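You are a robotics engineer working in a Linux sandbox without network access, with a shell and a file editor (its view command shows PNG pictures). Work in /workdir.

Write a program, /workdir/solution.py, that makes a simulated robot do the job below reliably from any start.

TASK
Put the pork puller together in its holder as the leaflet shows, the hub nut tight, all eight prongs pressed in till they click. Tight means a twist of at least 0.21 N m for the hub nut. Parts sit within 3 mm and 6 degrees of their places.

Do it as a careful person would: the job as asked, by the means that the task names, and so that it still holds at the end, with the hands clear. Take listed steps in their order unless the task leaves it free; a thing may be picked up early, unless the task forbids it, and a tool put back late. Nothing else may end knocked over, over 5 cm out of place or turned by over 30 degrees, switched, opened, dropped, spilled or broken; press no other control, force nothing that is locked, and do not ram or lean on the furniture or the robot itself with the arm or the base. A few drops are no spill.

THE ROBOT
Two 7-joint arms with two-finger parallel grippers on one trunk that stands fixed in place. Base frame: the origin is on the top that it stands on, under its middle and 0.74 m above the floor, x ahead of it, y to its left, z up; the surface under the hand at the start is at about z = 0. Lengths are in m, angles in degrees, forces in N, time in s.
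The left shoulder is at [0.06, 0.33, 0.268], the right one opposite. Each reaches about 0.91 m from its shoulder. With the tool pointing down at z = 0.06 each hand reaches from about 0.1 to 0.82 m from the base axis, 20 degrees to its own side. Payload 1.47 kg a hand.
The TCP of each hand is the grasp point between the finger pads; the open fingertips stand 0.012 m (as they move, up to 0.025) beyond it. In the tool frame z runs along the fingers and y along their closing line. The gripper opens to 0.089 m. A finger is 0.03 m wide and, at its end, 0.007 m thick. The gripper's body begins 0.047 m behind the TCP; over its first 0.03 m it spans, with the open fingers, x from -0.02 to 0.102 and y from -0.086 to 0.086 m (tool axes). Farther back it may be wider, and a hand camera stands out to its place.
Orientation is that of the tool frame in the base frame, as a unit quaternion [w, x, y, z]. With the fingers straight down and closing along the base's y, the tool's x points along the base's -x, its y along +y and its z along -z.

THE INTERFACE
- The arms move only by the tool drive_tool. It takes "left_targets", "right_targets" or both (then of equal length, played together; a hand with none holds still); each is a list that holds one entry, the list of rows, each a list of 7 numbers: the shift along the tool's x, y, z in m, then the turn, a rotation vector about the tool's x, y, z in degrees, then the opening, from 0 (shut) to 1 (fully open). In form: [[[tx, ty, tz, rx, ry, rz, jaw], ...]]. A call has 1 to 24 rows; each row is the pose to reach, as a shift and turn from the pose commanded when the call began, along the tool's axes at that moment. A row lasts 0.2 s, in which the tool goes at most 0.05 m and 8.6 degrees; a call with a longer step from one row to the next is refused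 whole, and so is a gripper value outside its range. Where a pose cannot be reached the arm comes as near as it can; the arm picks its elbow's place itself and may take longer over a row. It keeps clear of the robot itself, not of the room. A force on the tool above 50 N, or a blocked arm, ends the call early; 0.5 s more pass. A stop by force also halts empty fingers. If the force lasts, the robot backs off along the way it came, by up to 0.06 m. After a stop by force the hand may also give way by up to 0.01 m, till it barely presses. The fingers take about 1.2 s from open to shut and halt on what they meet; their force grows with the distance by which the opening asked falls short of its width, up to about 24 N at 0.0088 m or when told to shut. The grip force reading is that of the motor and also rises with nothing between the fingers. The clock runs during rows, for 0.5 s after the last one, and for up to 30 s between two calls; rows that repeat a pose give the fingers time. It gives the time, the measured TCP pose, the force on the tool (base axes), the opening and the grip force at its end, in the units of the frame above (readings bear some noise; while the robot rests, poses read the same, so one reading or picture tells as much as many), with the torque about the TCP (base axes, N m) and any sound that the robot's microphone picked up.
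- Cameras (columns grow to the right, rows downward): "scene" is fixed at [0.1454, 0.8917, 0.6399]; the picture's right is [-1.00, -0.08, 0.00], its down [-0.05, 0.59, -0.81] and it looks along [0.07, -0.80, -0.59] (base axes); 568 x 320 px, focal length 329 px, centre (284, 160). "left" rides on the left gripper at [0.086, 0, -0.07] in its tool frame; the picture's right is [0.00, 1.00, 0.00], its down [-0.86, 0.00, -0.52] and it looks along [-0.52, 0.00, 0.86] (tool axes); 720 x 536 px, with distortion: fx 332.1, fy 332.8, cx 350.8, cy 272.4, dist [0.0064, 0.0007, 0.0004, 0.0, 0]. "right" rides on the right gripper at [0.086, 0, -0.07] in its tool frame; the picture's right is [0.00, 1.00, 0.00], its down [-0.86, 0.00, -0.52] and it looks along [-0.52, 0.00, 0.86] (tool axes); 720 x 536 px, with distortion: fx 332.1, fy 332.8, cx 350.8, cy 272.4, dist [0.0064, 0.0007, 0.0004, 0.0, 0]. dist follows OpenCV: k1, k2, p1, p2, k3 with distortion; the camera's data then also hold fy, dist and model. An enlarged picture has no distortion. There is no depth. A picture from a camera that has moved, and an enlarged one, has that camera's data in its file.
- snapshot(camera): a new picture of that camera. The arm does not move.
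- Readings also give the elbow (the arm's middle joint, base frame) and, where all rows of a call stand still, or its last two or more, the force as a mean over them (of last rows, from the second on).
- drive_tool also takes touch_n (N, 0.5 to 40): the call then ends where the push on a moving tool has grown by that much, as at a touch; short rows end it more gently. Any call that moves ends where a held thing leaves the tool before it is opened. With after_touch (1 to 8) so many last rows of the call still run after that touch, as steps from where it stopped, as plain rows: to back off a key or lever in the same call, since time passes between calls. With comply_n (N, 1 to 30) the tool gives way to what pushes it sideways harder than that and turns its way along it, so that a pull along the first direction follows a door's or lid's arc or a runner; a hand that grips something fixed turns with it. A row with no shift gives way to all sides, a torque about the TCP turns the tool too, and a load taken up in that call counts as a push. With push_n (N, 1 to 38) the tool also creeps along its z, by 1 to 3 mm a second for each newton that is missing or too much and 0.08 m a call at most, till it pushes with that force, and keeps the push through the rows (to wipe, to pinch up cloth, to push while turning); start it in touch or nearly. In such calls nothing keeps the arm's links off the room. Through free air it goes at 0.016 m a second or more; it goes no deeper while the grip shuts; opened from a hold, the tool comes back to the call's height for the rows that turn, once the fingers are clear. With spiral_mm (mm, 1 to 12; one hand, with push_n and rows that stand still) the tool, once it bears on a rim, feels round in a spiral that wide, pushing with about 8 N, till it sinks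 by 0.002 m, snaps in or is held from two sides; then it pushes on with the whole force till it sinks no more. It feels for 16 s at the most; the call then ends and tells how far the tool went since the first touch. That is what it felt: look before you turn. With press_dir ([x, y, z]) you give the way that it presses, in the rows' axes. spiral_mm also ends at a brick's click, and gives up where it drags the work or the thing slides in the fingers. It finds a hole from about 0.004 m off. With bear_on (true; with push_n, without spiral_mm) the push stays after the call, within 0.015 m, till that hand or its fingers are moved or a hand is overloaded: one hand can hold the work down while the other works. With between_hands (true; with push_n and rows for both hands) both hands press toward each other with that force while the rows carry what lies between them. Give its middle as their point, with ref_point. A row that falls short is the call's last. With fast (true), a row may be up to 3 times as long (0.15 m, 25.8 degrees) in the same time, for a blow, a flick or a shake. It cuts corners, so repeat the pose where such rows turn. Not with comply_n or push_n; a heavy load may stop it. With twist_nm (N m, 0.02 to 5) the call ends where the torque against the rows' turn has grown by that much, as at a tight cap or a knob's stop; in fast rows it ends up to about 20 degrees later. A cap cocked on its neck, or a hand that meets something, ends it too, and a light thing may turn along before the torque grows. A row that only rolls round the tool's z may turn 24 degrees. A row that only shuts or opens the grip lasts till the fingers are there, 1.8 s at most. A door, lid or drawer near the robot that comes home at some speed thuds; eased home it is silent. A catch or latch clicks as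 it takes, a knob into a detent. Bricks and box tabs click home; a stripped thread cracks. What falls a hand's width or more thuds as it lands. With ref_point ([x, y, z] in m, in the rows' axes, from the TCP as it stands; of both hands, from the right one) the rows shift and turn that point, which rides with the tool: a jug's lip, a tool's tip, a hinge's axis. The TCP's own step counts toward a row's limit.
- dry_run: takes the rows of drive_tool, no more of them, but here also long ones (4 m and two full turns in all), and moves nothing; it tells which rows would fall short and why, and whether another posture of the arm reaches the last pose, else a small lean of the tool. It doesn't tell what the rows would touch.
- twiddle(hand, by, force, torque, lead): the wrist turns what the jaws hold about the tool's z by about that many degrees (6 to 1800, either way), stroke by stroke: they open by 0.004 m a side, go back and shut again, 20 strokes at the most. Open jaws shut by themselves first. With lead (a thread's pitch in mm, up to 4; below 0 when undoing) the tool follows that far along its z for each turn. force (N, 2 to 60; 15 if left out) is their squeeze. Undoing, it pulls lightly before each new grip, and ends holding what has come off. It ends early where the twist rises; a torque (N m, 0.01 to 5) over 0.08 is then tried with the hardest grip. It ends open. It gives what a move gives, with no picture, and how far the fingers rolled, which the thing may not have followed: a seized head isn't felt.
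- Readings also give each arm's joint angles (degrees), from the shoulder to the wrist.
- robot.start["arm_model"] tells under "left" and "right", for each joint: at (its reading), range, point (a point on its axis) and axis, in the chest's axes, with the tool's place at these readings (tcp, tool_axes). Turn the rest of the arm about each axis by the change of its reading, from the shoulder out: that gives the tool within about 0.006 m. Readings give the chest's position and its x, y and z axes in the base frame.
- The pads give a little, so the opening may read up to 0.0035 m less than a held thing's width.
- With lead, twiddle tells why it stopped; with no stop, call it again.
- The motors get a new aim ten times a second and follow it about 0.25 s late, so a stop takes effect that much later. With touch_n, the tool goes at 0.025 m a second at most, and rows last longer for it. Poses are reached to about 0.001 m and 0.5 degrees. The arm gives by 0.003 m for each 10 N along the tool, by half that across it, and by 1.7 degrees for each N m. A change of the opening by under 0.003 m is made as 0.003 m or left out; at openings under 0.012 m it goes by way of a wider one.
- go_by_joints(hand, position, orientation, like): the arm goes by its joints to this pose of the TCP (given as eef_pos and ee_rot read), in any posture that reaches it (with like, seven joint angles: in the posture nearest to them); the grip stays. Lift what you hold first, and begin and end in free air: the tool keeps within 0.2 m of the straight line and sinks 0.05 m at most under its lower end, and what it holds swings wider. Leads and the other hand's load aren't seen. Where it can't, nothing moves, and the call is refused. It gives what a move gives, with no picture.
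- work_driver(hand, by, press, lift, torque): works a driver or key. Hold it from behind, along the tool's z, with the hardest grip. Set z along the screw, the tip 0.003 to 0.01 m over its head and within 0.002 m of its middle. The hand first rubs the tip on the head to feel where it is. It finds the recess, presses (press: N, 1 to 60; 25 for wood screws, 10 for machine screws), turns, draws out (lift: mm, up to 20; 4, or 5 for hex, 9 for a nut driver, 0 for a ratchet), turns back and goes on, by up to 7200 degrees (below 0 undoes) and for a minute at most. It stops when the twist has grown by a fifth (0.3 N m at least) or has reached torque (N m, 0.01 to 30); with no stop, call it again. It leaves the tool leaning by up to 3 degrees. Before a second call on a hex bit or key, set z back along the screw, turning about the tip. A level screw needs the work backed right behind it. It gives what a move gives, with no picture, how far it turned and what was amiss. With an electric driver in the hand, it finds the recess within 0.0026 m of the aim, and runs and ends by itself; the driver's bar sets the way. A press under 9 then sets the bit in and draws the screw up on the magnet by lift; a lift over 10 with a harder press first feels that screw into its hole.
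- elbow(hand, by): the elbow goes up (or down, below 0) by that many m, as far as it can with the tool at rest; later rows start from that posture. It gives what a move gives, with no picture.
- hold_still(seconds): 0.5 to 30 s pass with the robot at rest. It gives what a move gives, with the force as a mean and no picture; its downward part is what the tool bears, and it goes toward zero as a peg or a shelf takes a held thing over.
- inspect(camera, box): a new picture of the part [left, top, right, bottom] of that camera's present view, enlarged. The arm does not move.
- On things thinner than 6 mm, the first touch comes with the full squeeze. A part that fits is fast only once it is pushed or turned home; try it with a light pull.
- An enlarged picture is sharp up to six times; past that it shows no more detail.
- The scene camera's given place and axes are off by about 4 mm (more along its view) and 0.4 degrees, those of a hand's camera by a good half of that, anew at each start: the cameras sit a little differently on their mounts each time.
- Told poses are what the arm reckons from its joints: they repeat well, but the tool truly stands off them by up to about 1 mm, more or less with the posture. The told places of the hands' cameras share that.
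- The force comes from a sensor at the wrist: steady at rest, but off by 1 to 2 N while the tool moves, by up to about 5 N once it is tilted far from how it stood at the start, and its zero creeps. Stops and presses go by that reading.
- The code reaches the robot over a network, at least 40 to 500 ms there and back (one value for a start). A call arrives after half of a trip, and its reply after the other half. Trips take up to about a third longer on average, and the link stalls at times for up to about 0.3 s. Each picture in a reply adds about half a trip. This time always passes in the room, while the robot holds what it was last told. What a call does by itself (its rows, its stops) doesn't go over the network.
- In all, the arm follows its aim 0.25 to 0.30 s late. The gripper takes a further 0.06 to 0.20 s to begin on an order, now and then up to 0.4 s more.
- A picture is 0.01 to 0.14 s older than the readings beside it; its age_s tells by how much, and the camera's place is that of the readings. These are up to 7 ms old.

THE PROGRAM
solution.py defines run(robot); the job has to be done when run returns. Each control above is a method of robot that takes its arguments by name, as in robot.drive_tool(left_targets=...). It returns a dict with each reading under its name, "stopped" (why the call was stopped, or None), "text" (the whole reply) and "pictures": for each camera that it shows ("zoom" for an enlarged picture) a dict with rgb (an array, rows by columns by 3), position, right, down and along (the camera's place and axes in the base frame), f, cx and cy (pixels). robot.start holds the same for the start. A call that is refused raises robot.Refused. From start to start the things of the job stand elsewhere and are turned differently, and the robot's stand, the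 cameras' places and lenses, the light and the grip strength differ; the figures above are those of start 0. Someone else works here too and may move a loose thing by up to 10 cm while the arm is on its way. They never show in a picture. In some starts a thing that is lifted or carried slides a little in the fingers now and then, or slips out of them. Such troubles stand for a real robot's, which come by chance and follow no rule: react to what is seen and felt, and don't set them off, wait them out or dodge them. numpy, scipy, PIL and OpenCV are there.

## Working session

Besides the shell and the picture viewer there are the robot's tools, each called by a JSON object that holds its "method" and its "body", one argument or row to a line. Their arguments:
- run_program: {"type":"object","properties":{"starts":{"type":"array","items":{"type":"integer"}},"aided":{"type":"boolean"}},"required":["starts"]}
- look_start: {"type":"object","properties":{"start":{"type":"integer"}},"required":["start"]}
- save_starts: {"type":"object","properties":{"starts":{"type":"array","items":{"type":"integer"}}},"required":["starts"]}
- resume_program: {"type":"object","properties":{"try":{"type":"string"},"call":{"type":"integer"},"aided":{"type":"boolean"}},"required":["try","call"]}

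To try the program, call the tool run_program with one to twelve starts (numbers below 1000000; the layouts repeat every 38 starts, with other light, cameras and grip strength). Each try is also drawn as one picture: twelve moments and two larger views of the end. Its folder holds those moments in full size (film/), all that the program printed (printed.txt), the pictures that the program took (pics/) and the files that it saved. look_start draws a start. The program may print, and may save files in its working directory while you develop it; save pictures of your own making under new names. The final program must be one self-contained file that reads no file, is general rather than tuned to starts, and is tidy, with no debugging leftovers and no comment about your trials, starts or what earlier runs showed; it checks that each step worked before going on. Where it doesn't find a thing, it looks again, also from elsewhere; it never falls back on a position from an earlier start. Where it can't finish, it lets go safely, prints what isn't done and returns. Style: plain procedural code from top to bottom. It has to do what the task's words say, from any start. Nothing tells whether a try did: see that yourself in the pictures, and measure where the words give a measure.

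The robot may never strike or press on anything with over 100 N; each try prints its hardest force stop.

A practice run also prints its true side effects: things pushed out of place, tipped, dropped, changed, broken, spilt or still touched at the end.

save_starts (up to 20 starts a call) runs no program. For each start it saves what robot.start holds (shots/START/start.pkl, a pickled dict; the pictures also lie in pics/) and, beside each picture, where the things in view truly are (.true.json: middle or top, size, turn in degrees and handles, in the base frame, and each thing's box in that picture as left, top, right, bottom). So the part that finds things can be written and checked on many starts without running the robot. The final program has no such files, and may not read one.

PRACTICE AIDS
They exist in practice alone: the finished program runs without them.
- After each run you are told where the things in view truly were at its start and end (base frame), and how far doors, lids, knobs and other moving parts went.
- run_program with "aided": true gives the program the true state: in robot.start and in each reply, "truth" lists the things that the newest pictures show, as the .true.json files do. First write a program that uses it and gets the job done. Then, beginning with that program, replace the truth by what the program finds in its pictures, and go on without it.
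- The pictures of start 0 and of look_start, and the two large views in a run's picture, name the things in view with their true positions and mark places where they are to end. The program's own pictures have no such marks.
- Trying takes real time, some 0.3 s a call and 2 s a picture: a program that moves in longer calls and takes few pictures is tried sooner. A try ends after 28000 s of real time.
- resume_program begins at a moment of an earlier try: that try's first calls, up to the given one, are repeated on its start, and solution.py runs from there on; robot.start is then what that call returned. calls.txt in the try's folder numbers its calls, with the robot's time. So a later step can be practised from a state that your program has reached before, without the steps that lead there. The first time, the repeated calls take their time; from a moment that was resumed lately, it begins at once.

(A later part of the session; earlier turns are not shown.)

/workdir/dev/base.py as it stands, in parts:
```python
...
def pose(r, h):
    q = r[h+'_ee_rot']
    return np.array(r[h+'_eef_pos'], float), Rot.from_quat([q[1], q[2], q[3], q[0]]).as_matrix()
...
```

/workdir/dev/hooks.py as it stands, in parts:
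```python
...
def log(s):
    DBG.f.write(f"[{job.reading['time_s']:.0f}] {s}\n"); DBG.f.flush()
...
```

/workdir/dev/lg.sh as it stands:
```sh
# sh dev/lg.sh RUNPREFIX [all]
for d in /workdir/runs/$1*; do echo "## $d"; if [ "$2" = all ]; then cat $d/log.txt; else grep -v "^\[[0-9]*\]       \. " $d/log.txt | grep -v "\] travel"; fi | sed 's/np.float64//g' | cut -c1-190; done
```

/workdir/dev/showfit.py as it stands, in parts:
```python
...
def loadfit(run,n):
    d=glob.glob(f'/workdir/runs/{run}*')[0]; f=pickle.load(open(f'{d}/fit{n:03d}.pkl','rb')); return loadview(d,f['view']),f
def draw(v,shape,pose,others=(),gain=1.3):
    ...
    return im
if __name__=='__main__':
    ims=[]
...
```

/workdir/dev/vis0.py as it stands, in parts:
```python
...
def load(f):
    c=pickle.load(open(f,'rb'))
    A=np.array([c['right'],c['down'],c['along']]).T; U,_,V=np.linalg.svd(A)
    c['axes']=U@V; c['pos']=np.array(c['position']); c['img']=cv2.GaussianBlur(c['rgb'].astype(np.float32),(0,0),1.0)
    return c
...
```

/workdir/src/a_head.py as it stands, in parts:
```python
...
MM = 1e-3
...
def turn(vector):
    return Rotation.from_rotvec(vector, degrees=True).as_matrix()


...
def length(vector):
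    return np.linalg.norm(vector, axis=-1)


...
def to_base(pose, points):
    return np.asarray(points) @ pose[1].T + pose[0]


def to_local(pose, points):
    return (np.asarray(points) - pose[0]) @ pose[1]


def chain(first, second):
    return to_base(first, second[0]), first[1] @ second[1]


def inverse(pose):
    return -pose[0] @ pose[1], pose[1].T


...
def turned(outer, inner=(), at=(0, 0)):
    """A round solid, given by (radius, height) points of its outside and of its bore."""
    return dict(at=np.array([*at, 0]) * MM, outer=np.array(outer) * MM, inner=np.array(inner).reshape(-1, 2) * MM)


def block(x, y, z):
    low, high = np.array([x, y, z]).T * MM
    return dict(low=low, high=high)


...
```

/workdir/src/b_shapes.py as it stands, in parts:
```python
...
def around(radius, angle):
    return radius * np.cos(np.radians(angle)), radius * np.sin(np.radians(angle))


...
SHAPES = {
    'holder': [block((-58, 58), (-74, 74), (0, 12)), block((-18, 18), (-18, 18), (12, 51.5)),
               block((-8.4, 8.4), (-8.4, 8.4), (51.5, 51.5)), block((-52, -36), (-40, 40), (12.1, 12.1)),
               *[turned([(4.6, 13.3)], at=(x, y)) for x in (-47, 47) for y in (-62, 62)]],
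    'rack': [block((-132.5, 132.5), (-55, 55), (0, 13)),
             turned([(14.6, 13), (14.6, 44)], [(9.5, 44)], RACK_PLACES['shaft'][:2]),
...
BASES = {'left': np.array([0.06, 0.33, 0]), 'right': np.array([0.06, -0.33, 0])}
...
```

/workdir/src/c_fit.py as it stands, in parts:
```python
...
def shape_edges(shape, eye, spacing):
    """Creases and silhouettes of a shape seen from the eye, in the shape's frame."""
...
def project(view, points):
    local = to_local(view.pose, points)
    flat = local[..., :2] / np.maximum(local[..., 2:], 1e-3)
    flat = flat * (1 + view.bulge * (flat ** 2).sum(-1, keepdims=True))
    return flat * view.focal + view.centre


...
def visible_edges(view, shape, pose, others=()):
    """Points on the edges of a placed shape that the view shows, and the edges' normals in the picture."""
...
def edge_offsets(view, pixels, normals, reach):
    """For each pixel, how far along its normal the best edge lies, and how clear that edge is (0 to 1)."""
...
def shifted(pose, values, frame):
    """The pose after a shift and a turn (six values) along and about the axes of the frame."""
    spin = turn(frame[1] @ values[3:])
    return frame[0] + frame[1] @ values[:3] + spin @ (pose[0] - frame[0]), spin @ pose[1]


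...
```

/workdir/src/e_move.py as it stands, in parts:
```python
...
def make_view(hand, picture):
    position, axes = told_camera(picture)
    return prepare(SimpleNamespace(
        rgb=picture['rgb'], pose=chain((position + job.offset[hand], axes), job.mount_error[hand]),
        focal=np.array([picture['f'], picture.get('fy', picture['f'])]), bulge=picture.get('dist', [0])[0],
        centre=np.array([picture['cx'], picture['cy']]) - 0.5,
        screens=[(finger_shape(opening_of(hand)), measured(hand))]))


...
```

```bash
cd /workdir; sh dev/lg.sh 018_start6 | sed -n '/calibrate/,$p' | grep -v "holder (\|=== " | cut -c1-170
```

```text
[55] calibrate right [ 1.82 -0.39  1.97] [ 0.11 -0.02 -0.05] (270.7 -49.8 0.0 y-0.1 t0.0) rms 0.58
[92] calibrate left [1.43 1.1  1.99] [-0.05 -0.01 -0.06] (272.5 -49.3 0.0 y0.2 t0.0) rms 0.60
[92] plan shaft ((1.3351048325437922), 'right', 0, 135, 45)
[112]    fit#11 v17 rack+ (373.0 -267.7 0.0 y-104.8 t0.0) moved [ 0.05 -2.16  0.  ] q0.64
[112]    fit#12 v17 shaft (399.0 -168.6 14.0 y-104.8 t0.1) moved [-0.14  0.01 -0.04] q0.68
[120]    fit#13 v18 rack+ (372.8 -268.0 0.0 y-104.8 t0.0) moved [-0.14 -0.29  0.  ] q0.59
[120]    fit#14 v18 shaft (399.1 -169.0 13.9 y-104.8 t0.1) moved [ 0.03 -0.01 -0.08] q0.47
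[122]    truth gripped shaft: mine-true [ 1.11  1.02 -0.  ] yaw -104.8/-105.0 tilt 0.0/0
[125]    fit#15 v19 shaft (270.6 -51.1 79.8 y-90.3 t0.2) moved [-0.1  -1.53 -1.75] q0.59
[125]    slide [-0.93  1.39  1.76] [ 0.2  -0.11 -0.  ] q0.59
[125]    truth above shaft: mine-true [ 0.74  0.1  -1.15] yaw -90.3/-90.0 tilt 0.2/0
[130]    depth 37.0 of 35.5
[133]    fit#17 v20 shaft (270.2 -49.9 15.1 y-90.1 t0.1) moved [-0.43 -0.08 -0.87] q0.68
[133]    truth placed shaft: mine-true [ 0.64  0.13 -0.  ] yaw -90.1/-90.0 tilt 0.0/0
[133] plan guard ((5.527266268740398), 'right', 0, 30, 60)
[141]    fit#18 v21 guard (173.0 139.9 -1.2 y0.0 t0.0) moved [-4.84 -0.34 -1.18] q0.86
[145]    fit#19 v22 guard (172.8 139.6 -1.1 y0.0 t0.0) moved [-0.18 -0.32  0.08] q0.89
[147]    truth gripped guard: mine-true [-0.39  0.04 -1.1 ] yaw 0.0/-92.0 tilt 0.0/0
[152]    fit#20 v23 guard (272.2 -49.9 201.9 y29.7 t0.2) moved [ 0.96 -0.8   0.17] q0.89
[152]    slide [-0.25  1.27 -0.18] [ 0.11  0.11 -0.  ] q0.89
[152]    truth above guard: mine-true [ 0.18  0.07 -1.12] yaw 29.7/-62.0 tilt 0.2/0
[160]    depth 73.4 of 98.0
[162]    fit#21 v24 guard (269.8 -49.9 72.8 y29.9 t0.2) moved [-0.86  0.02 -1.22] q0.89
[162]    truth placed guard: mine-true [ 0.64  0.13 -0.  ] yaw 29.9/-60.0 tilt 0.0/0
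[162] plan sleeve ((3.3401703772887394), 'right', 0, 45, 60)
[167]    fit#22 v25 sleeve (428.4 -44.3 -0.6 y0.0 t0.0) moved [ 1.28 -1.67 -0.57] q0.87
[171]    fit#23 v26 sleeve (428.3 -44.8 -0.9 y0.0 t0.0) moved [-0.02 -0.5  -0.32] q0.85
[173]    truth gripped sleeve: mine-true [ 0.59 -1.07 -0.89] yaw -0.0/128.0 tilt 0.0/0
[177]    fit#24 v27 sleeve (270.6 -50.0 200.8 y14.8 t0.2) moved [ 1.35 -0.56  0.03] q0.80
[177]    slide [ 0.17  1.51 -0.03] [ 0.12  0.04 -0.  ] q0.80
[177]    fit#25 v27 shaft (271.0 -49.5 15.8 y-90.1 t0.0) moved [ 0.33  0.38 -0.15] q0.72
[177]    truth above sleeve: mine-true [ 0.62 -0.   -1.16] yaw 14.8/142.0 tilt 0.2/0
[183]    depth 76.8 of 76.0
[186]    fit#26 v28 sleeve (270.9 -49.3 95.5 y14.9 t0.1) moved [-0.19  0.15 -0.5 ] q0.87
[186]    truth placed sleeve: mine-true [1.06 0.5  0.  ] yaw 14.9/142.0 tilt 0.0/0
[186] plan disc ((5.194484989843215), 'left', 0, 315, 315)
[199]    fit#27 v29 disc (316.0 335.7 0.3 y21.3 t0.0) moved [ 1.02 -4.    0.27] q0.72
[205]    fit#28 v30 disc (315.7 335.5 0.4 y21.4 t0.0) moved [-0.34 -0.14  0.1 ] q0.70
[207]    truth gripped disc: mine-true [-0.26  0.66  0.22] yaw 21.4/-69.0 tilt 0.0/0
[214]    fit#29 v31 disc (271.4 -47.5 202.7 y-0.3 t0.7) moved [0.39 1.13 0.23] q0.68
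[214]    slide [-0.67 -1.04 -0.23] [0.09 0.36 0.13] q0.68
[214]    truth above disc: mine-true [-0.74  0.57  0.54] yaw -0.3/-91.0 tilt 0.7/0
[221]    depth 39.1 of 40.0
[223]    fit#30 v32 disc (270.4 -49.3 132.2 y-0.2 t0.3) moved [-0.71  0.19  0.21] q0.69
[223]    truth placed disc: mine-true [ 1.06  0.5  -0.15] yaw -0.1/-90.0 tilt 0.0/0
[223] plan nut ((7.969832645684026), 'left', 0, 330, 300)
[231]    fit#31 v33 nut (430.2 152.3 -0.2 y0.0 t0.0) moved [-4.83 -1.03 -0.22] q0.88
[237]    fit#32 v34 nut (430.0 152.4 -0.3 y0.0 t0.0) moved [-0.23  0.16 -0.09] q0.78
[239]    truth gripped nut: mine-true [-0.14  1.22 -0.3 ] yaw 0.0/-149.0 tilt 0.0/0
[244]    fit#33 v35 nut (272.2 -47.7 202.1 y-30.0 t0.1) moved [ 0.91  1.66 -0.52] q0.79
[244]    slide [-1.03 -1.58  0.52] [0.12 0.15 0.  ] q0.79
[244]    fit#34 v35 shaft (270.1 -49.8 15.9 y-90.1 t0.0) moved [-0.83 -0.32  0.  ] q0.45
[244]    truth above nut: mine-true [ 0.21  1.34 -0.92] yaw -30.0/-179.0 tilt 0.1/0
[249]    depth 9.4 of 9.5
[251]    fit#35 v36 nut (269.9 -49.6 163.2 y-30.1 t0.2) moved [-0.34  0.22  0.69] q0.76
[251]    truth placed nut: mine-true [ 0.24  0.17 -0.5 ] yaw -30.1/-179.0 tilt 0.0/0
[253]    fit#36 v37 nut (270.1 -49.6 163.2 y-30.1 t0.2) moved [-0.18  0.28  0.73] q0.75
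[253]    truth placed nut: mine-true [ 0.24  0.17 -0.5 ] yaw -30.1/-179.0 tilt 0.0/0
[320]    twiddle : 1050.0 strokes: 7(268.5 -49.5 189.1 y148.9 t179.3)
[327]    fit#37 v38 nut (270.3 -49.6 159.6 y-30.1 t0.1) moved [ 0.07  0.24 -3.58] q0.76
[327]    truth placed nut: mine-true [0.24 0.17 3.23] yaw -30.1/-143.0 tilt 0.0/0
[397]    twiddle : 1050.0 strokes: 7(269.6 -50.0 185.7 y148.6 t178.9)
[403]    fit#38 v39 nut (270.2 -49.7 156.1 y-30.1 t0.1) moved [-0.08  0.12 -3.56] q0.79
[403]    truth placed nut: mine-true [0.24 0.17 3.65] yaw -30.1/-106.0 tilt 0.0/0
[422]    ! stopped: the twist at the wrist rose to the torque asked for
[422]    twiddle : 83.0 strokes: 3 stopped: the twist at the wrist rose to the torque asked for(269.1 -50.3 183.9 y-160.1 t179.8)
[427]    fit#39 v40 nut (270.4 -49.6 155.5 y-30.1 t0.2) moved [ 0.19  0.24 -0.55] q0.75
[427]    truth placed nut: mine-true [0.24 0.17 0.09] yaw -30.1/162.0 tilt 0.0/0
[433]    ! stopped in row 7 (left hand): the torque grew by the amount asked; the commanded pose is now the measured one
[433]    twist 0.01 0.13 (269.4 -50.5 184.1 y-67.0 t180.0) 28.1 stopped in row 7 (left hand): the torque grew by the amount asked; the commanded pose is now the measured 
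[435]    fit#40 v41 disc (270.8 -49.1 132.4 y-2.3 t0.4) moved [-0.31  0.38  0.38] q0.71
[435]    truth placed disc: mine-true [ 1.06  0.5  -0.15] yaw -0.1/-93.0 tilt 0.0/0
[435] plan short prong 1 ((17.840652819336427), 'right', 0, 135, 45)
[453]    fit#41 v42 rack+ (373.2 -268.4 0.0 y-104.8 t0.0) moved [ 0.38 -0.38  0.  ] q0.52
[453]    fit#42 v42 short prong 1 (353.9 -224.5 14.9 y-104.8 t0.1) moved [ 0.14 -0.01 -0.07] q0.77
[457]    fit#43 v43 rack+ (373.3 -268.7 0.0 y-104.7 t0.0) moved [ 0.04 -0.3   0.  ] q0.48
[457]    fit#44 v43 short prong 1 (353.9 -224.8 14.8 y-104.7 t0.1) moved [ 0.15  0.04 -0.15] q0.60
[459]    truth gripped short prong 1: mine-true [0.52 0.51 0.  ] yaw -104.7/-105.0 tilt 0.0/0
[464]    fit#45 v44 short prong 1 (299.0 -22.9 176.0 y-90.1 t0.5) moved [ 0.47 -0.92 -0.41] q0.62
[464]    slide [-0.12  1.12  0.41] [ 0.24 -0.34 -0.  ] q0.62
[464]    fit#46 v44 disc (270.9 -49.1 132.1 y-2.6 t0.1) moved [-0.2   0.37  0.13] q0.73
[464]    truth above short prong 1: mine-true [ 0.26  0.19 -1.01] yaw -90.1/-90.0 tilt 0.5/0
[468]    depth 8.6 of 10.0
[470]    fit#47 v45 short prong 1 (299.4 -22.3 138.7 y-92.6 t0.0) moved [-0.3   0.53  1.58] q0.74
[470]    truth placed short prong 1: mine-true [ 0.73  0.11 -1.88] yaw -92.6/-92.0 tilt 0.1/0
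[475]    press 8 [ 2.26  0.97 -0.01] [-0.1, 0.3, 8.3] []
[477]    ! heard: snap
[477]    press 14 [ 3.06  2.57 -1.31] [0.2, 1.0, 13.2] ['heard: snap']
[478]    fit#48 v46 short prong 1 (299.6 -22.5 132.1 y-92.6 t0.2) moved [-0.04  0.32 -4.99] q0.10
[478]    truth placed short prong 1: mine-true [ 1.73 -0.89 -0.88] yaw -92.6/-92.0 tilt 0.1/0
[478] plan short prong 2 ((20.9530107831515), 'right', 0, 225, 135)
[490]    fit#49 v47 rack+ (373.0 -269.2 0.0 y-104.5 t0.0) moved [-0.27 -0.44  0.  ] q0.60
[490]    fit#50 v47 short prong 2 (341.3 -271.7 14.9 y-104.5 t0.1) moved [-0.06  0.13 -0.08] q0.78
[495]    fit#51 v48 rack+ (372.9 -269.2 0.0 y-104.6 t0.0) moved [-0.12 -0.09  0.  ] q0.56
[495]    fit#52 v48 short prong 2 (341.2 -271.7 14.9 y-104.6 t0.1) moved [-0.01  0.13 -0.12] q0.69
[497]    truth gripped short prong 2: mine-true [ 0.83 -0.08 -0.  ] yaw -104.6/-104.0 tilt 0.0/0
[502]    fit#53 v49 short prong 2 (245.5 -19.6 176.7 y-92.7 t0.4) moved [ 1.06  0.15 -0.72] q0.57
[502]    slide [-0.2   0.89  0.71] [ 0.   -0.72 -0.  ] q0.57
[502]    fit#54 v49 disc (270.7 -49.2 132.2 y0.2 t0.1) moved [-0.13 -0.05  0.03] q0.66
[502]    truth above short prong 2: mine-true [ 0.47  0.53 -0.32] yaw -92.7/-93.0 tilt 0.4/0
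[508]    depth 8.8 of 10.0
[510]    fit#55 v50 short prong 2 (242.5 -22.0 138.8 y-89.8 t0.1) moved [-0.54 -0.34  1.58] q0.78
[510]    truth placed short prong 2: mine-true [ 1.16  0.34 -1.8 ] yaw -89.8/-89.0 tilt 0.1/0
[515]    press 8 [0.49 1.53 0.11] [-1.2, 0.6, 7.9] []
[517]    ! heard: snap
[517]    press 14 [ 0.79  2.43 -1.19] [-2.6, 0.4, 13.7] ['heard: snap']
[518]    fit#56 v51 short prong 2 (243.0 -21.9 138.2 y-89.8 t0.1) moved [-0.12 -0.2   1.01] q0.76
[518]    truth placed short prong 2: mine-true [ 0.16  0.34 -0.8 ] yaw -89.8/-88.0 tilt 0.1/0
[518] plan short prong 3 ((20.71257802602689), 'right', 0, 225, 45)
[527]    fit#57 v52 rack+ (373.0 -269.2 0.0 y-104.5 t0.0) moved [0.13 0.02 0.  ] q0.63
[527]    fit#58 v52 short prong 3 (329.2 -318.3 14.9 y-104.5 t0.1) moved [-0.07  0.11 -0.07] q0.76
[533]    fit#59 v53 rack+ (372.8 -269.4 0.0 y-104.5 t0.0) moved [-0.16 -0.15  0.  ] q0.53
[533]    fit#60 v53 short prong 3 (329.1 -318.3 14.8 y-104.5 t0.1) moved [-0.01  0.17 -0.16] q0.69
[536]    truth gripped short prong 3: mine-true [ 1.12 -0.51  0.  ] yaw -104.5/-104.0 tilt 0.0/0
[545]    fit#61 v54 short prong 3 (245.2 -77.7 176.7 y-179.8 t0.5) moved [ 0.81 -0.55 -0.95] q0.55
[545]    slide [0.28 1.09 0.95] [ 0.23 -0.18 -0.  ] q0.55
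[545]    fit#62 v54 disc (271.0 -49.8 132.3 y0.3 t0.0) moved [ 0.22 -0.65  0.17] q0.64
[545]    truth above short prong 3: mine-true [ 0.43 -0.58 -1.35] yaw -179.8/-180.0 tilt 0.5/1
[550]    depth 2.2 of 10.0
[551]    fit#63 v55 short prong 3 (243.3 -78.4 177.1 y-179.3 t0.1) moved [0.39 0.17 0.02] q0.60
[551]    slide [ 0.33  0.21 -0.02] [0.09 0.1  0.  ] q0.60
[551]    fit#64 v55 disc (271.1 -49.6 132.5 y0.3 t0.0) moved [0.16 0.24 0.17] q0.63
[551]    truth above short prong 3: mine-true [ 0.35 -0.42 -0.93] yaw -179.3/-179.0 tilt 0.1/0
[555]    depth 1.8 of 10.0
[556]    fit#65 v56 short prong 3 (242.9 -77.7 177.8 y-179.8 t0.2) moved [-0.12 -0.2  -0.25] q0.62
[556]    slide [-0.12  0.08  0.25] [ 0.04 -0.18  0.  ] q0.62
[556]    fit#66 v56 disc (270.9 -49.7 132.4 y0.3 t0.0) moved [-0.2  -0.14 -0.1 ] q0.62
[556]    truth above short prong 3: mine-true [ 0.01 -0.68 -1.19] yaw -179.8/-180.0 tilt 0.2/0
[558]    depth 2.5 of 10.0
[559] SETBACK the short prong 3 does not go in
[559] end real 520s cpu 52s
```

```bash
cd /workdir; sh dev/lg.sh 018_start6 all | sed -n '/fit#45/,/press 14/p;/fit#61/,$p' | cut -c1-170; python3 dev/showfit.py 018_start6:61 018_start6:62 018_start6:48 018_start6:56
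```

```text
[464]    fit#45 v44 short prong 1 (299.0 -22.9 176.0 y-90.1 t0.5) moved [ 0.47 -0.92 -0.41] q0.62
[464]    slide [-0.12  1.12  0.41] [ 0.24 -0.34 -0.  ] q0.62
[464]    fit#46 v44 disc (270.9 -49.1 132.1 y-2.6 t0.1) moved [-0.2   0.37  0.13] q0.73
[464]    truth above short prong 1: mine-true [ 0.26  0.19 -1.01] yaw -90.1/-90.0 tilt 0.5/0
[465]       . r n1 (298.7 -22.4 196.0 y42.5 t179.8) err [-0.31 -0.26 -0.22] [-0.13  0.07 -0.07] F[-0.6  0.   0.4] o12.4 J[  9 -17  40 136  13  57  -1] 
[466]       . r n1 (298.7 -22.3 196.5 y42.6 t179.7) err [-0.31 -0.16  0.28] [-0.09 -0.04  0.03] F[-0.7 -0.1  0.3] o12.4 J[  9 -17  40 136  13  58  -1] 
[468]       . r n1 (298.6 -21.2 183.6 y42.6 t179.7) err [-0.39  0.92  3.38] [-0.09 -0.04  0.03] F[-0.3  0.   1.6] o12.4 J[  9 -16  41 137  12  55   0] STOP
[468]    depth 8.6 of 10.0
[470]       . r n2 (299.2 -22.1 231.1 y42.6 t179.6) err [ 0.6 -0.9 -0.5] [0.11 0.04 0.  ] F[-0.6  0.   0.1] o22.0 J[ 10 -20  38 132  13  64  -1] 
[470]    fit#47 v45 short prong 1 (299.4 -22.3 138.7 y-92.6 t0.0) moved [-0.3   0.53  1.58] q0.74
[470]    truth placed short prong 1: mine-true [ 0.73  0.11 -1.88] yaw -92.6/-92.0 tilt 0.1/0
[472]       . r n1 (297.3 -20.1 226.6 y42.6 t179.8) err [ 0.36 -0.03  0.49] [-0.15  0.07 -0.  ] F[-0.7  0.   0.2] o0.0 J[ 10 -19  39 132  13  63  -1] 
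[474]       . r n1 (297.3 -19.4 219.2 y42.6 t179.6) err [0.36 0.67 2.09] [-0.21 -0.08 -0.  ] F[-0.4  0.   1.4] o0.0 J[ 10 -19  39 133  13  62  -1] STOP
[475]    press 8 [ 2.26  0.97 -0.01] [-0.1, 0.3, 8.3] []
[477]    ! heard: snap
[477]    press 14 [ 3.06  2.57 -1.31] [0.2, 1.0, 13.2] ['heard: snap']
[545]    fit#61 v54 short prong 3 (245.2 -77.7 176.7 y-179.8 t0.5) moved [ 0.81 -0.55 -0.95] q0.55
[545]    slide [0.28 1.09 0.95] [ 0.23 -0.18 -0.  ] q0.55
[545]    fit#62 v54 disc (271.0 -49.8 132.3 y0.3 t0.0) moved [ 0.22 -0.65  0.17] q0.64
[545]    truth above short prong 3: mine-true [ 0.43 -0.58 -1.35] yaw -179.8/-180.0 tilt 0.5/1
[546]       . r n1 (244.0 -76.7 197.2 y45.5 t180.0) err [1.   0.08 0.41] [-0.05  0.02 -0.11] F[-0.9  0.   0.3] o12.4 J[ 38 -30  14 149   8  60   1] 
[547]       . r n1 (243.8 -76.9 197.0 y45.5 t180.0) err [ 0.8  -0.12  0.21] [-0.05  0.02 -0.11] F[-0.7  0.   0.1] o12.4 J[ 39 -30  13 149   8  60   1] 
[548]       . r n1 (242.8 -77.2 196.7 y45.5 t180.0) err [-0.2  -0.42 -0.09] [-0.05  0.02 -0.11] F[-0.8 -0.1  0.3] o12.4 J[ 39 -30  14 149   8  60   1] 
[549]       . r n1 (242.2 -76.2 196.9 y45.5 t180.0) err [-0.8   0.58  0.11] [-0.05  0.02 -0.11] F[-0.6  0.   0.4] o12.4 J[ 39 -30  14 149   8  60   1] 
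[550]       . r n1 (243.3 -76.5 190.6 y45.4 t180.0) err [0.31 0.27 9.81] [-0.05  0.02 -0.26] F[-1.  -0.3  1. ] o12.4 J[ 39 -29  14 150   8  59   1] STOP
[550]    depth 2.2 of 10.0
[551]       . r n1 (242.4 -77.7 222.5 y46.0 t180.0) err [-0.62 -0.91 -0.29] [-0.05  0.02  0.35] F[-0.6  0.2  0.2] o12.4 J[ 38 -32  13 146   7  65   1] 
[551]    fit#63 v55 short prong 3 (243.3 -78.4 177.1 y-179.3 t0.1) moved [0.39 0.17 0.02] q0.60
[551]    slide [ 0.33  0.21 -0.02] [0.09 0.1  0.  ] q0.60
[551]    fit#64 v55 disc (271.1 -49.6 132.5 y0.3 t0.0) moved [0.16 0.24 0.17] q0.63
[551]    truth above short prong 3: mine-true [ 0.35 -0.42 -0.93] yaw -179.3/-179.0 tilt 0.1/0
[553]       . r n1 (242.6 -75.8 197.4 y46.0 t180.0) err [-0.13  0.78  0.48] [0.08 0.05 0.39] F[-0.6  0.2  0.3] o12.4 J[ 39 -30  14 149   8  60   1] 
[553]       . r n1 (242.7 -76.5 196.8 y45.4 t180.0) err [-0.03  0.08 -0.12] [ 0.08  0.05 -0.23] F[-0.9 -0.3  0.1] o12.4 J[ 38 -30  14 149   8  60   1] 
[555]       . r n1 (243.2 -76.1 191.1 y45.5 t180.0) err [ 0.48  0.47 10.18] [ 0.08  0.05 -0.08] F[-0.7 -0.1  1. ] o12.4 J[ 38 -29  14 150   8  59   1] STOP
[555]    depth 1.8 of 10.0
[556]       . r n1 (242.1 -76.8 223.5 y45.5 t180.0) err [-0.63 -0.21  0.58] [ 0.08  0.05 -0.08] F[-0.7  0.   0.3] o12.4 J[ 38 -32  13 146   8  65   1] 
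[556]    fit#65 v56 short prong 3 (242.9 -77.7 177.8 y-179.8 t0.2) moved [-0.12 -0.2  -0.25] q0.62
[556]    slide [-0.12  0.08  0.25] [ 0.04 -0.18  0.  ] q0.62
[556]    fit#66 v56 disc (270.9 -49.7 132.4 y0.3 t0.0) moved [-0.2  -0.14 -0.1 ] q0.62
[556]    truth above short prong 3: mine-true [ 0.01 -0.68 -1.19] yaw -179.8/-180.0 tilt 0.2/0
[557]       . r n1 (242.2 -76.7 196.2 y46.1 t179.7) err [-0.29 -0.09 -0.85] [-0.04 -0.02  0.42] F[-0.7  0.1  0. ] o12.4 J[ 38 -30  14 149   8  60   1] 
[558]       . r n1 (242.6 -76.7 190.5 y46.1 t179.7) err [ 0.1  -0.1   9.45] [-0.04 -0.02  0.42] F[-1.  -0.1  0.3] o12.4 J[ 38 -30  14 150   8  58   1] STOP
[558]    depth 2.5 of 10.0
[559]       . r n1 (242.8 -77.3 223.2 y45.5 t179.6) err [ 0.31 -0.68  0.15] [ 0.   -0.13 -0.09] F[-0.8  0.1  0.1] o12.4 J[ 38 -32  13 146   7  65   1] 
[559] SETBACK the short prong 3 does not go in
[559] end real 520s cpu 52s
```

View /workdir/dev/m0.png

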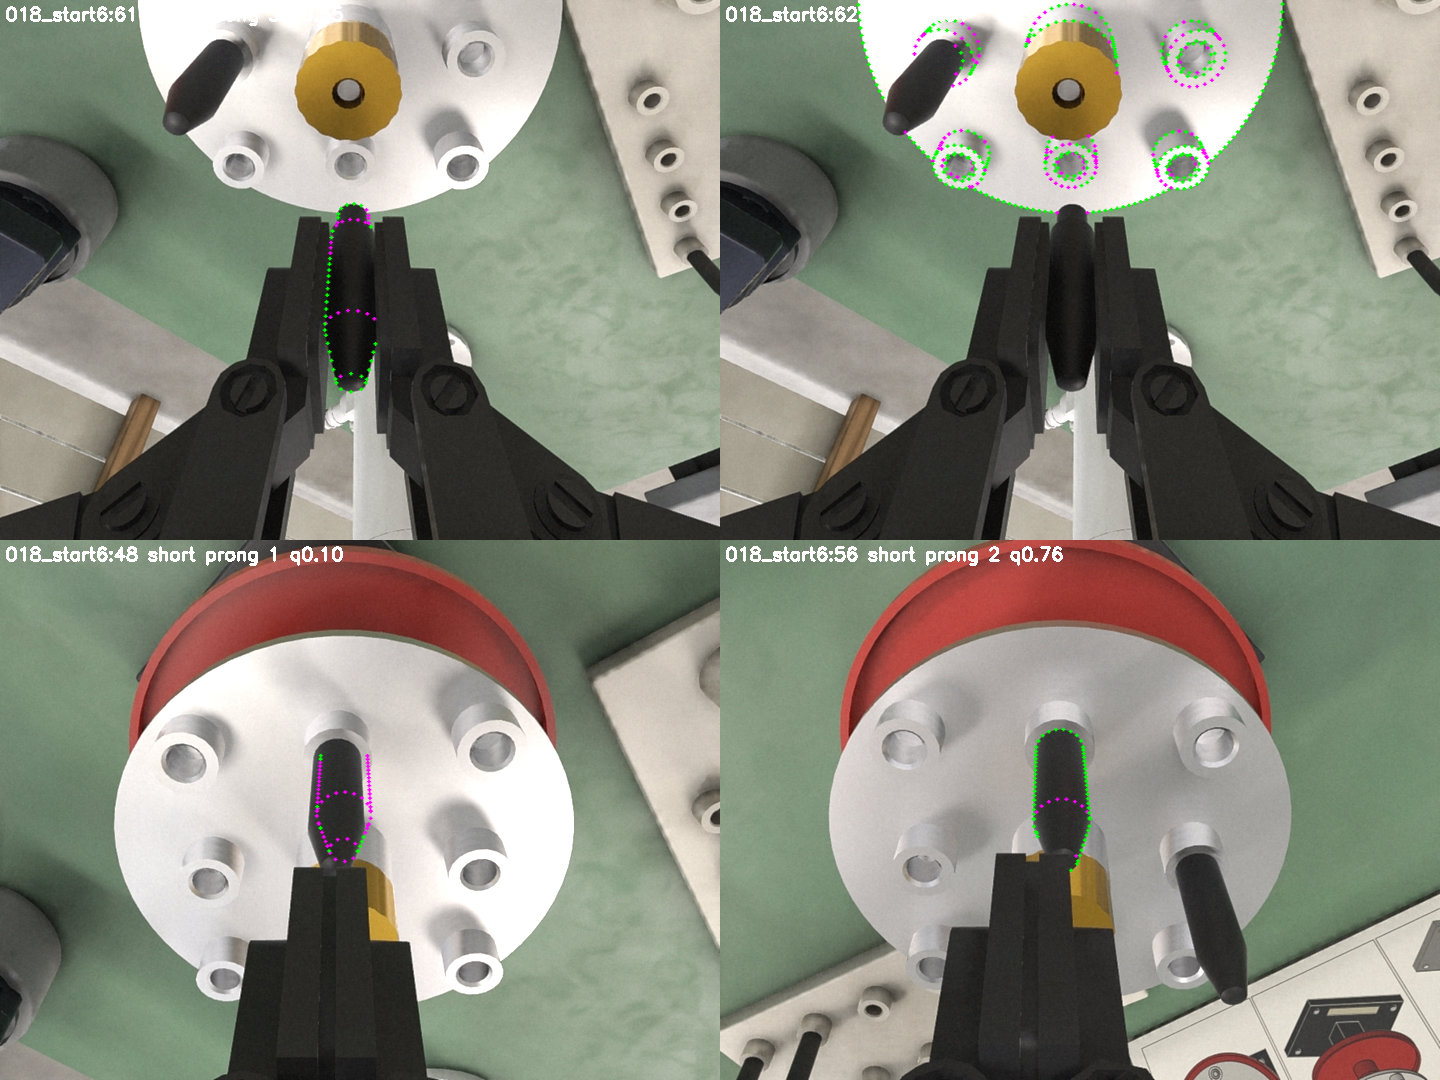

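```bash
cd /workdir; cat > dev/bundle.py <<'EOF'
exec(open('/workdir/dev/showfit.py').read().split("if __name__")[0])
from scipy.spatial import cKDTree
import re
def mk_holder(g): return [block((-g[0],g[0]),(-g[1],g[1]),(0,g[2])),block((-g[3],g[3]),(-g[3],g[3]),(g[2],g[4])),block((-g[5],g[5]),(-g[5],g[5]),(g[4],g[4])),
    block((-g[6],-g[7]),(-g[8],g[8]),(g[2]+.1,g[2]+.1)),*[turned([(g[9],g[10])],at=(x*g[11],y*g[12])) for x in(-1,1) for y in (-1,1)]]
def mk_disc(g): return [turned([(g[0],0),(g[0],g[1]),(g[2],g[1]),(g[2],g[3])],[(g[4],0),(g[4],g[3])]),
    *[turned([(g[5],g[1]),(g[5],g[6])],[(g[7],g[6]-g[11]),(g[8],g[6])],around(r,a+90*k)) for r,a in((g[9],45),(g[10],0)) for k in range(4)]]
MK={'holder':(mk_holder,[58,74,12,18,51.5,8.4,52,36,40,4.6,13.3,47,62]),'disc':(mk_disc,[68,4,14,23.7,6.4,9,15,4.8,5.8,39,56,1])}
SPD={'holder':[.7]*13,'disc':[.05,.5,.3,.3,.2,.3,.7,.2,.3,.3,.3,.4]}
names=[];spread=[]
def new(key,sp):
    if key not in IDX: IDX[key]=np.arange(len(spread),len(spread)+len(sp)); spread.extend(sp)
    return IDX[key]
IDX={};OBS=[]
for run in sys.argv[1:]:
    d=glob.glob(f'/workdir/runs/{run}*')[0]; st=pickle.load(open(d+'/state01.pkl','rb'))[1]; log=open(d+'/log.txt').read().split('\n'); hand=None; cal=0
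    for l in log:
        m=re.search(r'      \. (.) n',l)
        if m: hand={'l':'left','r':'right'}[m[1]]
        if 'calibrate' in l: cal+=1
        m=re.search(r'fit#(\d+) v\d+ (\w+) \(',l)
        if not m or m[2] not in('holder','disc','guard','sleeve','nut'): continue
        v,f=loadfit(run,int(m[1])); p,q=f['result']; z=p[0][2]; name=m[2]
        zs=[z0 for z0 in (0,{'guard':.074,'sleeve':.096,'disc':.132}.get(name,0)) if abs(z-z0)<0.004]
        if q<0.5 or not zs: continue
        v.screens=list(v.screens)+list(f['args'][5])
        if cal==2: # undo calibration
            told=chain(v.pose,inverse(st['mount_error'][hand])); v.told=(told[0]-st['offset'][hand],told[1]); p=(p[0]-st['offset'][hand],p[1])
        else: v.told=v.pose
        o=SimpleNamespace(v=v,name=name,cam=new((run,hand),[2.5*MM]*3+[.3]*3),cam0=st['mount_error'][hand],dims=new(name,SPD[name]) if name in MK else np.arange(0))
        if name=='holder' and cal<2:
            h=st['poses']['holder']; o.p=(h[0]-st['offset'][hand],h[1]); o.shared=new((run,hand,'h'),[5*MM,5*MM,0,0,0,1]); o.own=new((run,m[1]),[.25*MM,.25*MM,.25*MM,.03,.03,.03])
        else:
            o.p=(np.r_[p[0][:2],zs[0]],p[1]); o.shared=None; o.own=new((run,m[1]),[3*MM,3*MM,.35*MM,.1+.3*(zs[0]>0),.1+.3*(zs[0]>0),1*(name in('disc','holder'))])
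        OBS.append(o)
spread=np.array(spread,float); x=np.zeros(len(spread)); print(len(OBS),len(x))
def ev(o,x):
    o.v.pose=chain(chain(o.v.told,o.cam0),(x[o.cam][:3],turn(x[o.cam][3:])))
    return (MK[o.name][0](MK[o.name][1]+x[o.dims]) if o.name in MK else SHAPES[o.name]), shifted(o.p,x[o.own]+(x[o.shared] if o.shared is not None else 0),(o.p[0],np.eye(3)))
for reach in (7,5,4,3,2,2):
    J=[];O=[];C=[]
    for o in OBS:
        sh,p=ev(o,x); P,n=visible_edges(o.v,sh,p); px=project(o.v,P); off,c=edge_offsets(o.v,px,n,reach); j=np.zeros((len(P),len(x))); loc=to_local(p,P); eye=to_local(p,o.v.pose[0]); sp=min(4*MM,max(MM,7*length(p[0]-o.v.pose[0])/o.v.focal[0]))
        for k in np.r_[o.cam,o.own,o.dims,o.shared if o.shared is not None else []].astype(int):
            if not spread[k]: continue
            y=x.copy(); y[k]+=spread[k]*1e-3; s2,p2=ev(o,y); L2=loc
            if k in o.dims:
                E=shape_edges(s2,eye,sp)[:,:3]; dd,i=cKDTree(E).query(loc); L2=np.where((dd<2e-5)[:,None],E[i],loc)
            j[:,k]=((project(o.v,to_base(p2,L2))-px)*n).sum(1)*1e3
        J.append(j);O.append(off);C.append(c)
    J=np.vstack(J);O=np.hstack(O);C=np.hstack(C);s=np.zeros(len(x))
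    for _ in range(6):
        w=0.2*C/(1+((O-J@s)/(0.3*reach))**2); s=np.linalg.solve((J.T*w)@J+np.eye(len(x)),(J.T*w)@O-x/np.maximum(spread,1e-12))
    x=x+s*spread; print(reach,np.mean(C*(abs(O-J@s)<1.2)),flush=True)
for k,i in IDX.items():
    if k in MK: print(k,MK[k][1]+x[i])
    elif len(k)==2 and k[1] in BASES: print(k,x[i][:3]/MM,x[i][3:])
for n in ('holder','disc','guard','sleeve','nut'): print(n,np.array([x[o.own][2]/MM for o in OBS if o.name==n]))
EOF
time python3 dev/bundle.py 018_start6 016_start1 016_start6
```

```text
70 517
7 0.78938735
5 0.8175817
4 0.8305864
3 0.83525133
2 0.8386027
2 0.839333
('018_start6', 'right') [-0.15 -0.38 -1.25] [-0.1   0.04  0.03]
holder [59.24 74.58 11.59 17.95 51.24  8.53 52.23 36.02 40.2   4.66 13.14 47.16 62.15]
('018_start6', 'left') [-0.27 -1.02 -0.93] [-0.28  0.06  0.05]
disc [68.05  4.91 13.99 23.9   6.34  8.97 15.92  4.95  5.78 39.01 56.03  1.39]
('016_start1', 'right') [ 0.1   0.08 -2.14] [-0.07 -0.02 -0.01]
('016_start1', 'left') [ 0.5   0.02 -1.52] [-0.06 -0.09 -0.03]
('016_start6', 'right') [ 0.02  0.29 -1.46] [-0.01  0.   -0.03]
('016_start6', 'left') [-0.13 -1.03 -0.96] [-0.25  0.02  0.03]
holder [-0.14 -0.19 -0.3   0.11  0.2   0.01 -0.15 -0.11  0.07  0.09 -0.07 -0.06 -0.03  0.08 -0.01 -0.03 -0.03  0.1   0.08 -0.04  0.03  0.09 -0.01  0.1  -0.    0.01  0.01  0.02
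 -0.02  0.04  0.04]
disc [ 0.01  0.08 -0.11  0.12  0.15  0.14  0.21  0.3   0.21  0.15  0.22  0.06 -0.26 -0.11  0.06]
guard [-0.14 -0.04 -0.17 -0.4  -0.15 -0.38 -0.32 -0.21 -0.11]
sleeve [-0.04 -0.02  0.09 -0.04 -0.07 -0.02 -0.03 -0.04  0.21]
nut [-0.01  0.09  0.12  0.3   0.04  0.2 ]
real	0m37.629s
user	0m42.725s
sys	0m2.621s
```

```bash
cd /workdir; python3 - <<'EOF'
p='dev/bundle.py'; s=open(p).read()
s=s.replace("MK={'holder':(mk_holder,[58,74,12,18,51.5,8.4,52,36,40,4.6,13.3,47,62]),'disc':(mk_disc,[68,4,14,23.7,6.4,9,15,4.8,5.8,39,56,1])}",
'''def mk_rack(g): return [block((-g[0],g[0]),(-g[1],g[1]),(0,g[2])),turned([(g[3],g[2]),(g[3],g[4])],[(g[5],g[4])],(g[8],0)),
    *[turned([(g[6],g[2]),(g[6],g[7])],[(g[12],g[7])],at=(g[9]+g[10]*k,y*g[11])) for k in range(4) for y in (-1,1)]]
MK={'holder':(mk_holder,[59.2,74.6,11.6,18,51.3,8.5,52.2,36,40.2,4.66,13.1,47.1,62.1]),'disc':(mk_disc,[68,5,14,24,6.4,9,16,4.9,5.8,39,56,1.3]),
    'rack':(mk_rack,[132.5,55,13,14.6,44,9.5,9.4,25,-102.5,-37.5,48,30,5])}''')
s=s.replace("SPD={","SPD={'rack':[.7]*10+[.2,.4,.5],").replace(r"v\d+ (\w+) \(",r"v\d+ (\w+)\+? \(").replace("'sleeve','nut'): continue","'sleeve','nut','rack'): continue")
s=s.replace("        v.screens=list(v.screens)+list(f['args'][5])\n","        v.screens=list(v.screens)+list(f['args'][5])+([(f['args'][0][10:],p)] if name=='rack' else [])\n").replace("if q<0.5 or","if q<0.45 or").replace("name in('disc','holder')","name in('disc','holder','rack')").replace("for n in ('holder','disc',","for n in ('rack','holder','disc',")
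open(p,'w').write(s)
EOF
time python3 dev/bundle.py 018_start6 016_start1 016_start6; python3 dev/showfit.py 018_start6:41 018_start6:59 018_start6:2 018_start6:11
```

```text
82 602
7 0.7889256
5 0.8198486
4 0.83163244
3 0.83336496
2 0.83361816
2 0.8348993
('018_start6', 'right') [-0.16 -0.2  -0.91] [-0.11  0.04  0.02]
holder [59.48 74.64 11.62 17.92 51.48  8.52 52.24 36.03 40.18  4.65 13.34 47.14 62.12]
('018_start6', 'left') [-0.21 -0.97 -1.01] [-0.28  0.05  0.04]
rack [ 132.32   54.79   13.38   14.89   44.06    9.84    9.44   24.61 -102.5   -37.33   48.16   30.12    4.79]
disc [68.02  5.07 13.99 24.07  6.34  8.96 16.07  5.02  5.78 39.   56.01  1.53]
('016_start1', 'right') [ 0.05  0.15 -2.21] [-0.08 -0.   -0.  ]
('016_start1', 'left') [ 0.42  0.08 -1.59] [-0.06 -0.07 -0.05]
('016_start6', 'right') [ 0.1   0.33 -1.45] [-0.01 -0.02 -0.01]
('016_start6', 'left') [-0.11 -0.92 -1.19] [-0.24  0.01  0.03]
rack [-0.04 -0.04 -0.17 -0.13  0.16  0.22  0.18  0.09  0.02 -0.08 -0.   -0.01]
holder [ 0.12  0.21  0.1  -0.09 -0.04 -0.11 -0.19 -0.06  0.09  0.14  0.03  0.03 -0.01  0.06 -0.1  -0.12 -0.02  0.03  0.07 -0.01  0.04  0.04  0.1  -0.05 -0.08 -0.01 -0.12 -0.02
  0.03  0.05  0.07]
disc [ 0.02  0.07 -0.11  0.12 -0.05 -0.04  0.03  0.12  0.02  0.14  0.19  0.04 -0.14  0.01  0.18]
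guard [-0.29 -0.21 -0.31 -0.33 -0.07 -0.3  -0.31 -0.19 -0.09]
sleeve [-0.1  -0.12  0.06  0.01  0.    0.02 -0.02 -0.03  0.22]
nut [0.02 0.13 0.13 0.29 0.11 0.29]
real	0m48.444s
user	0m55.916s
sys	0m3.346s
```

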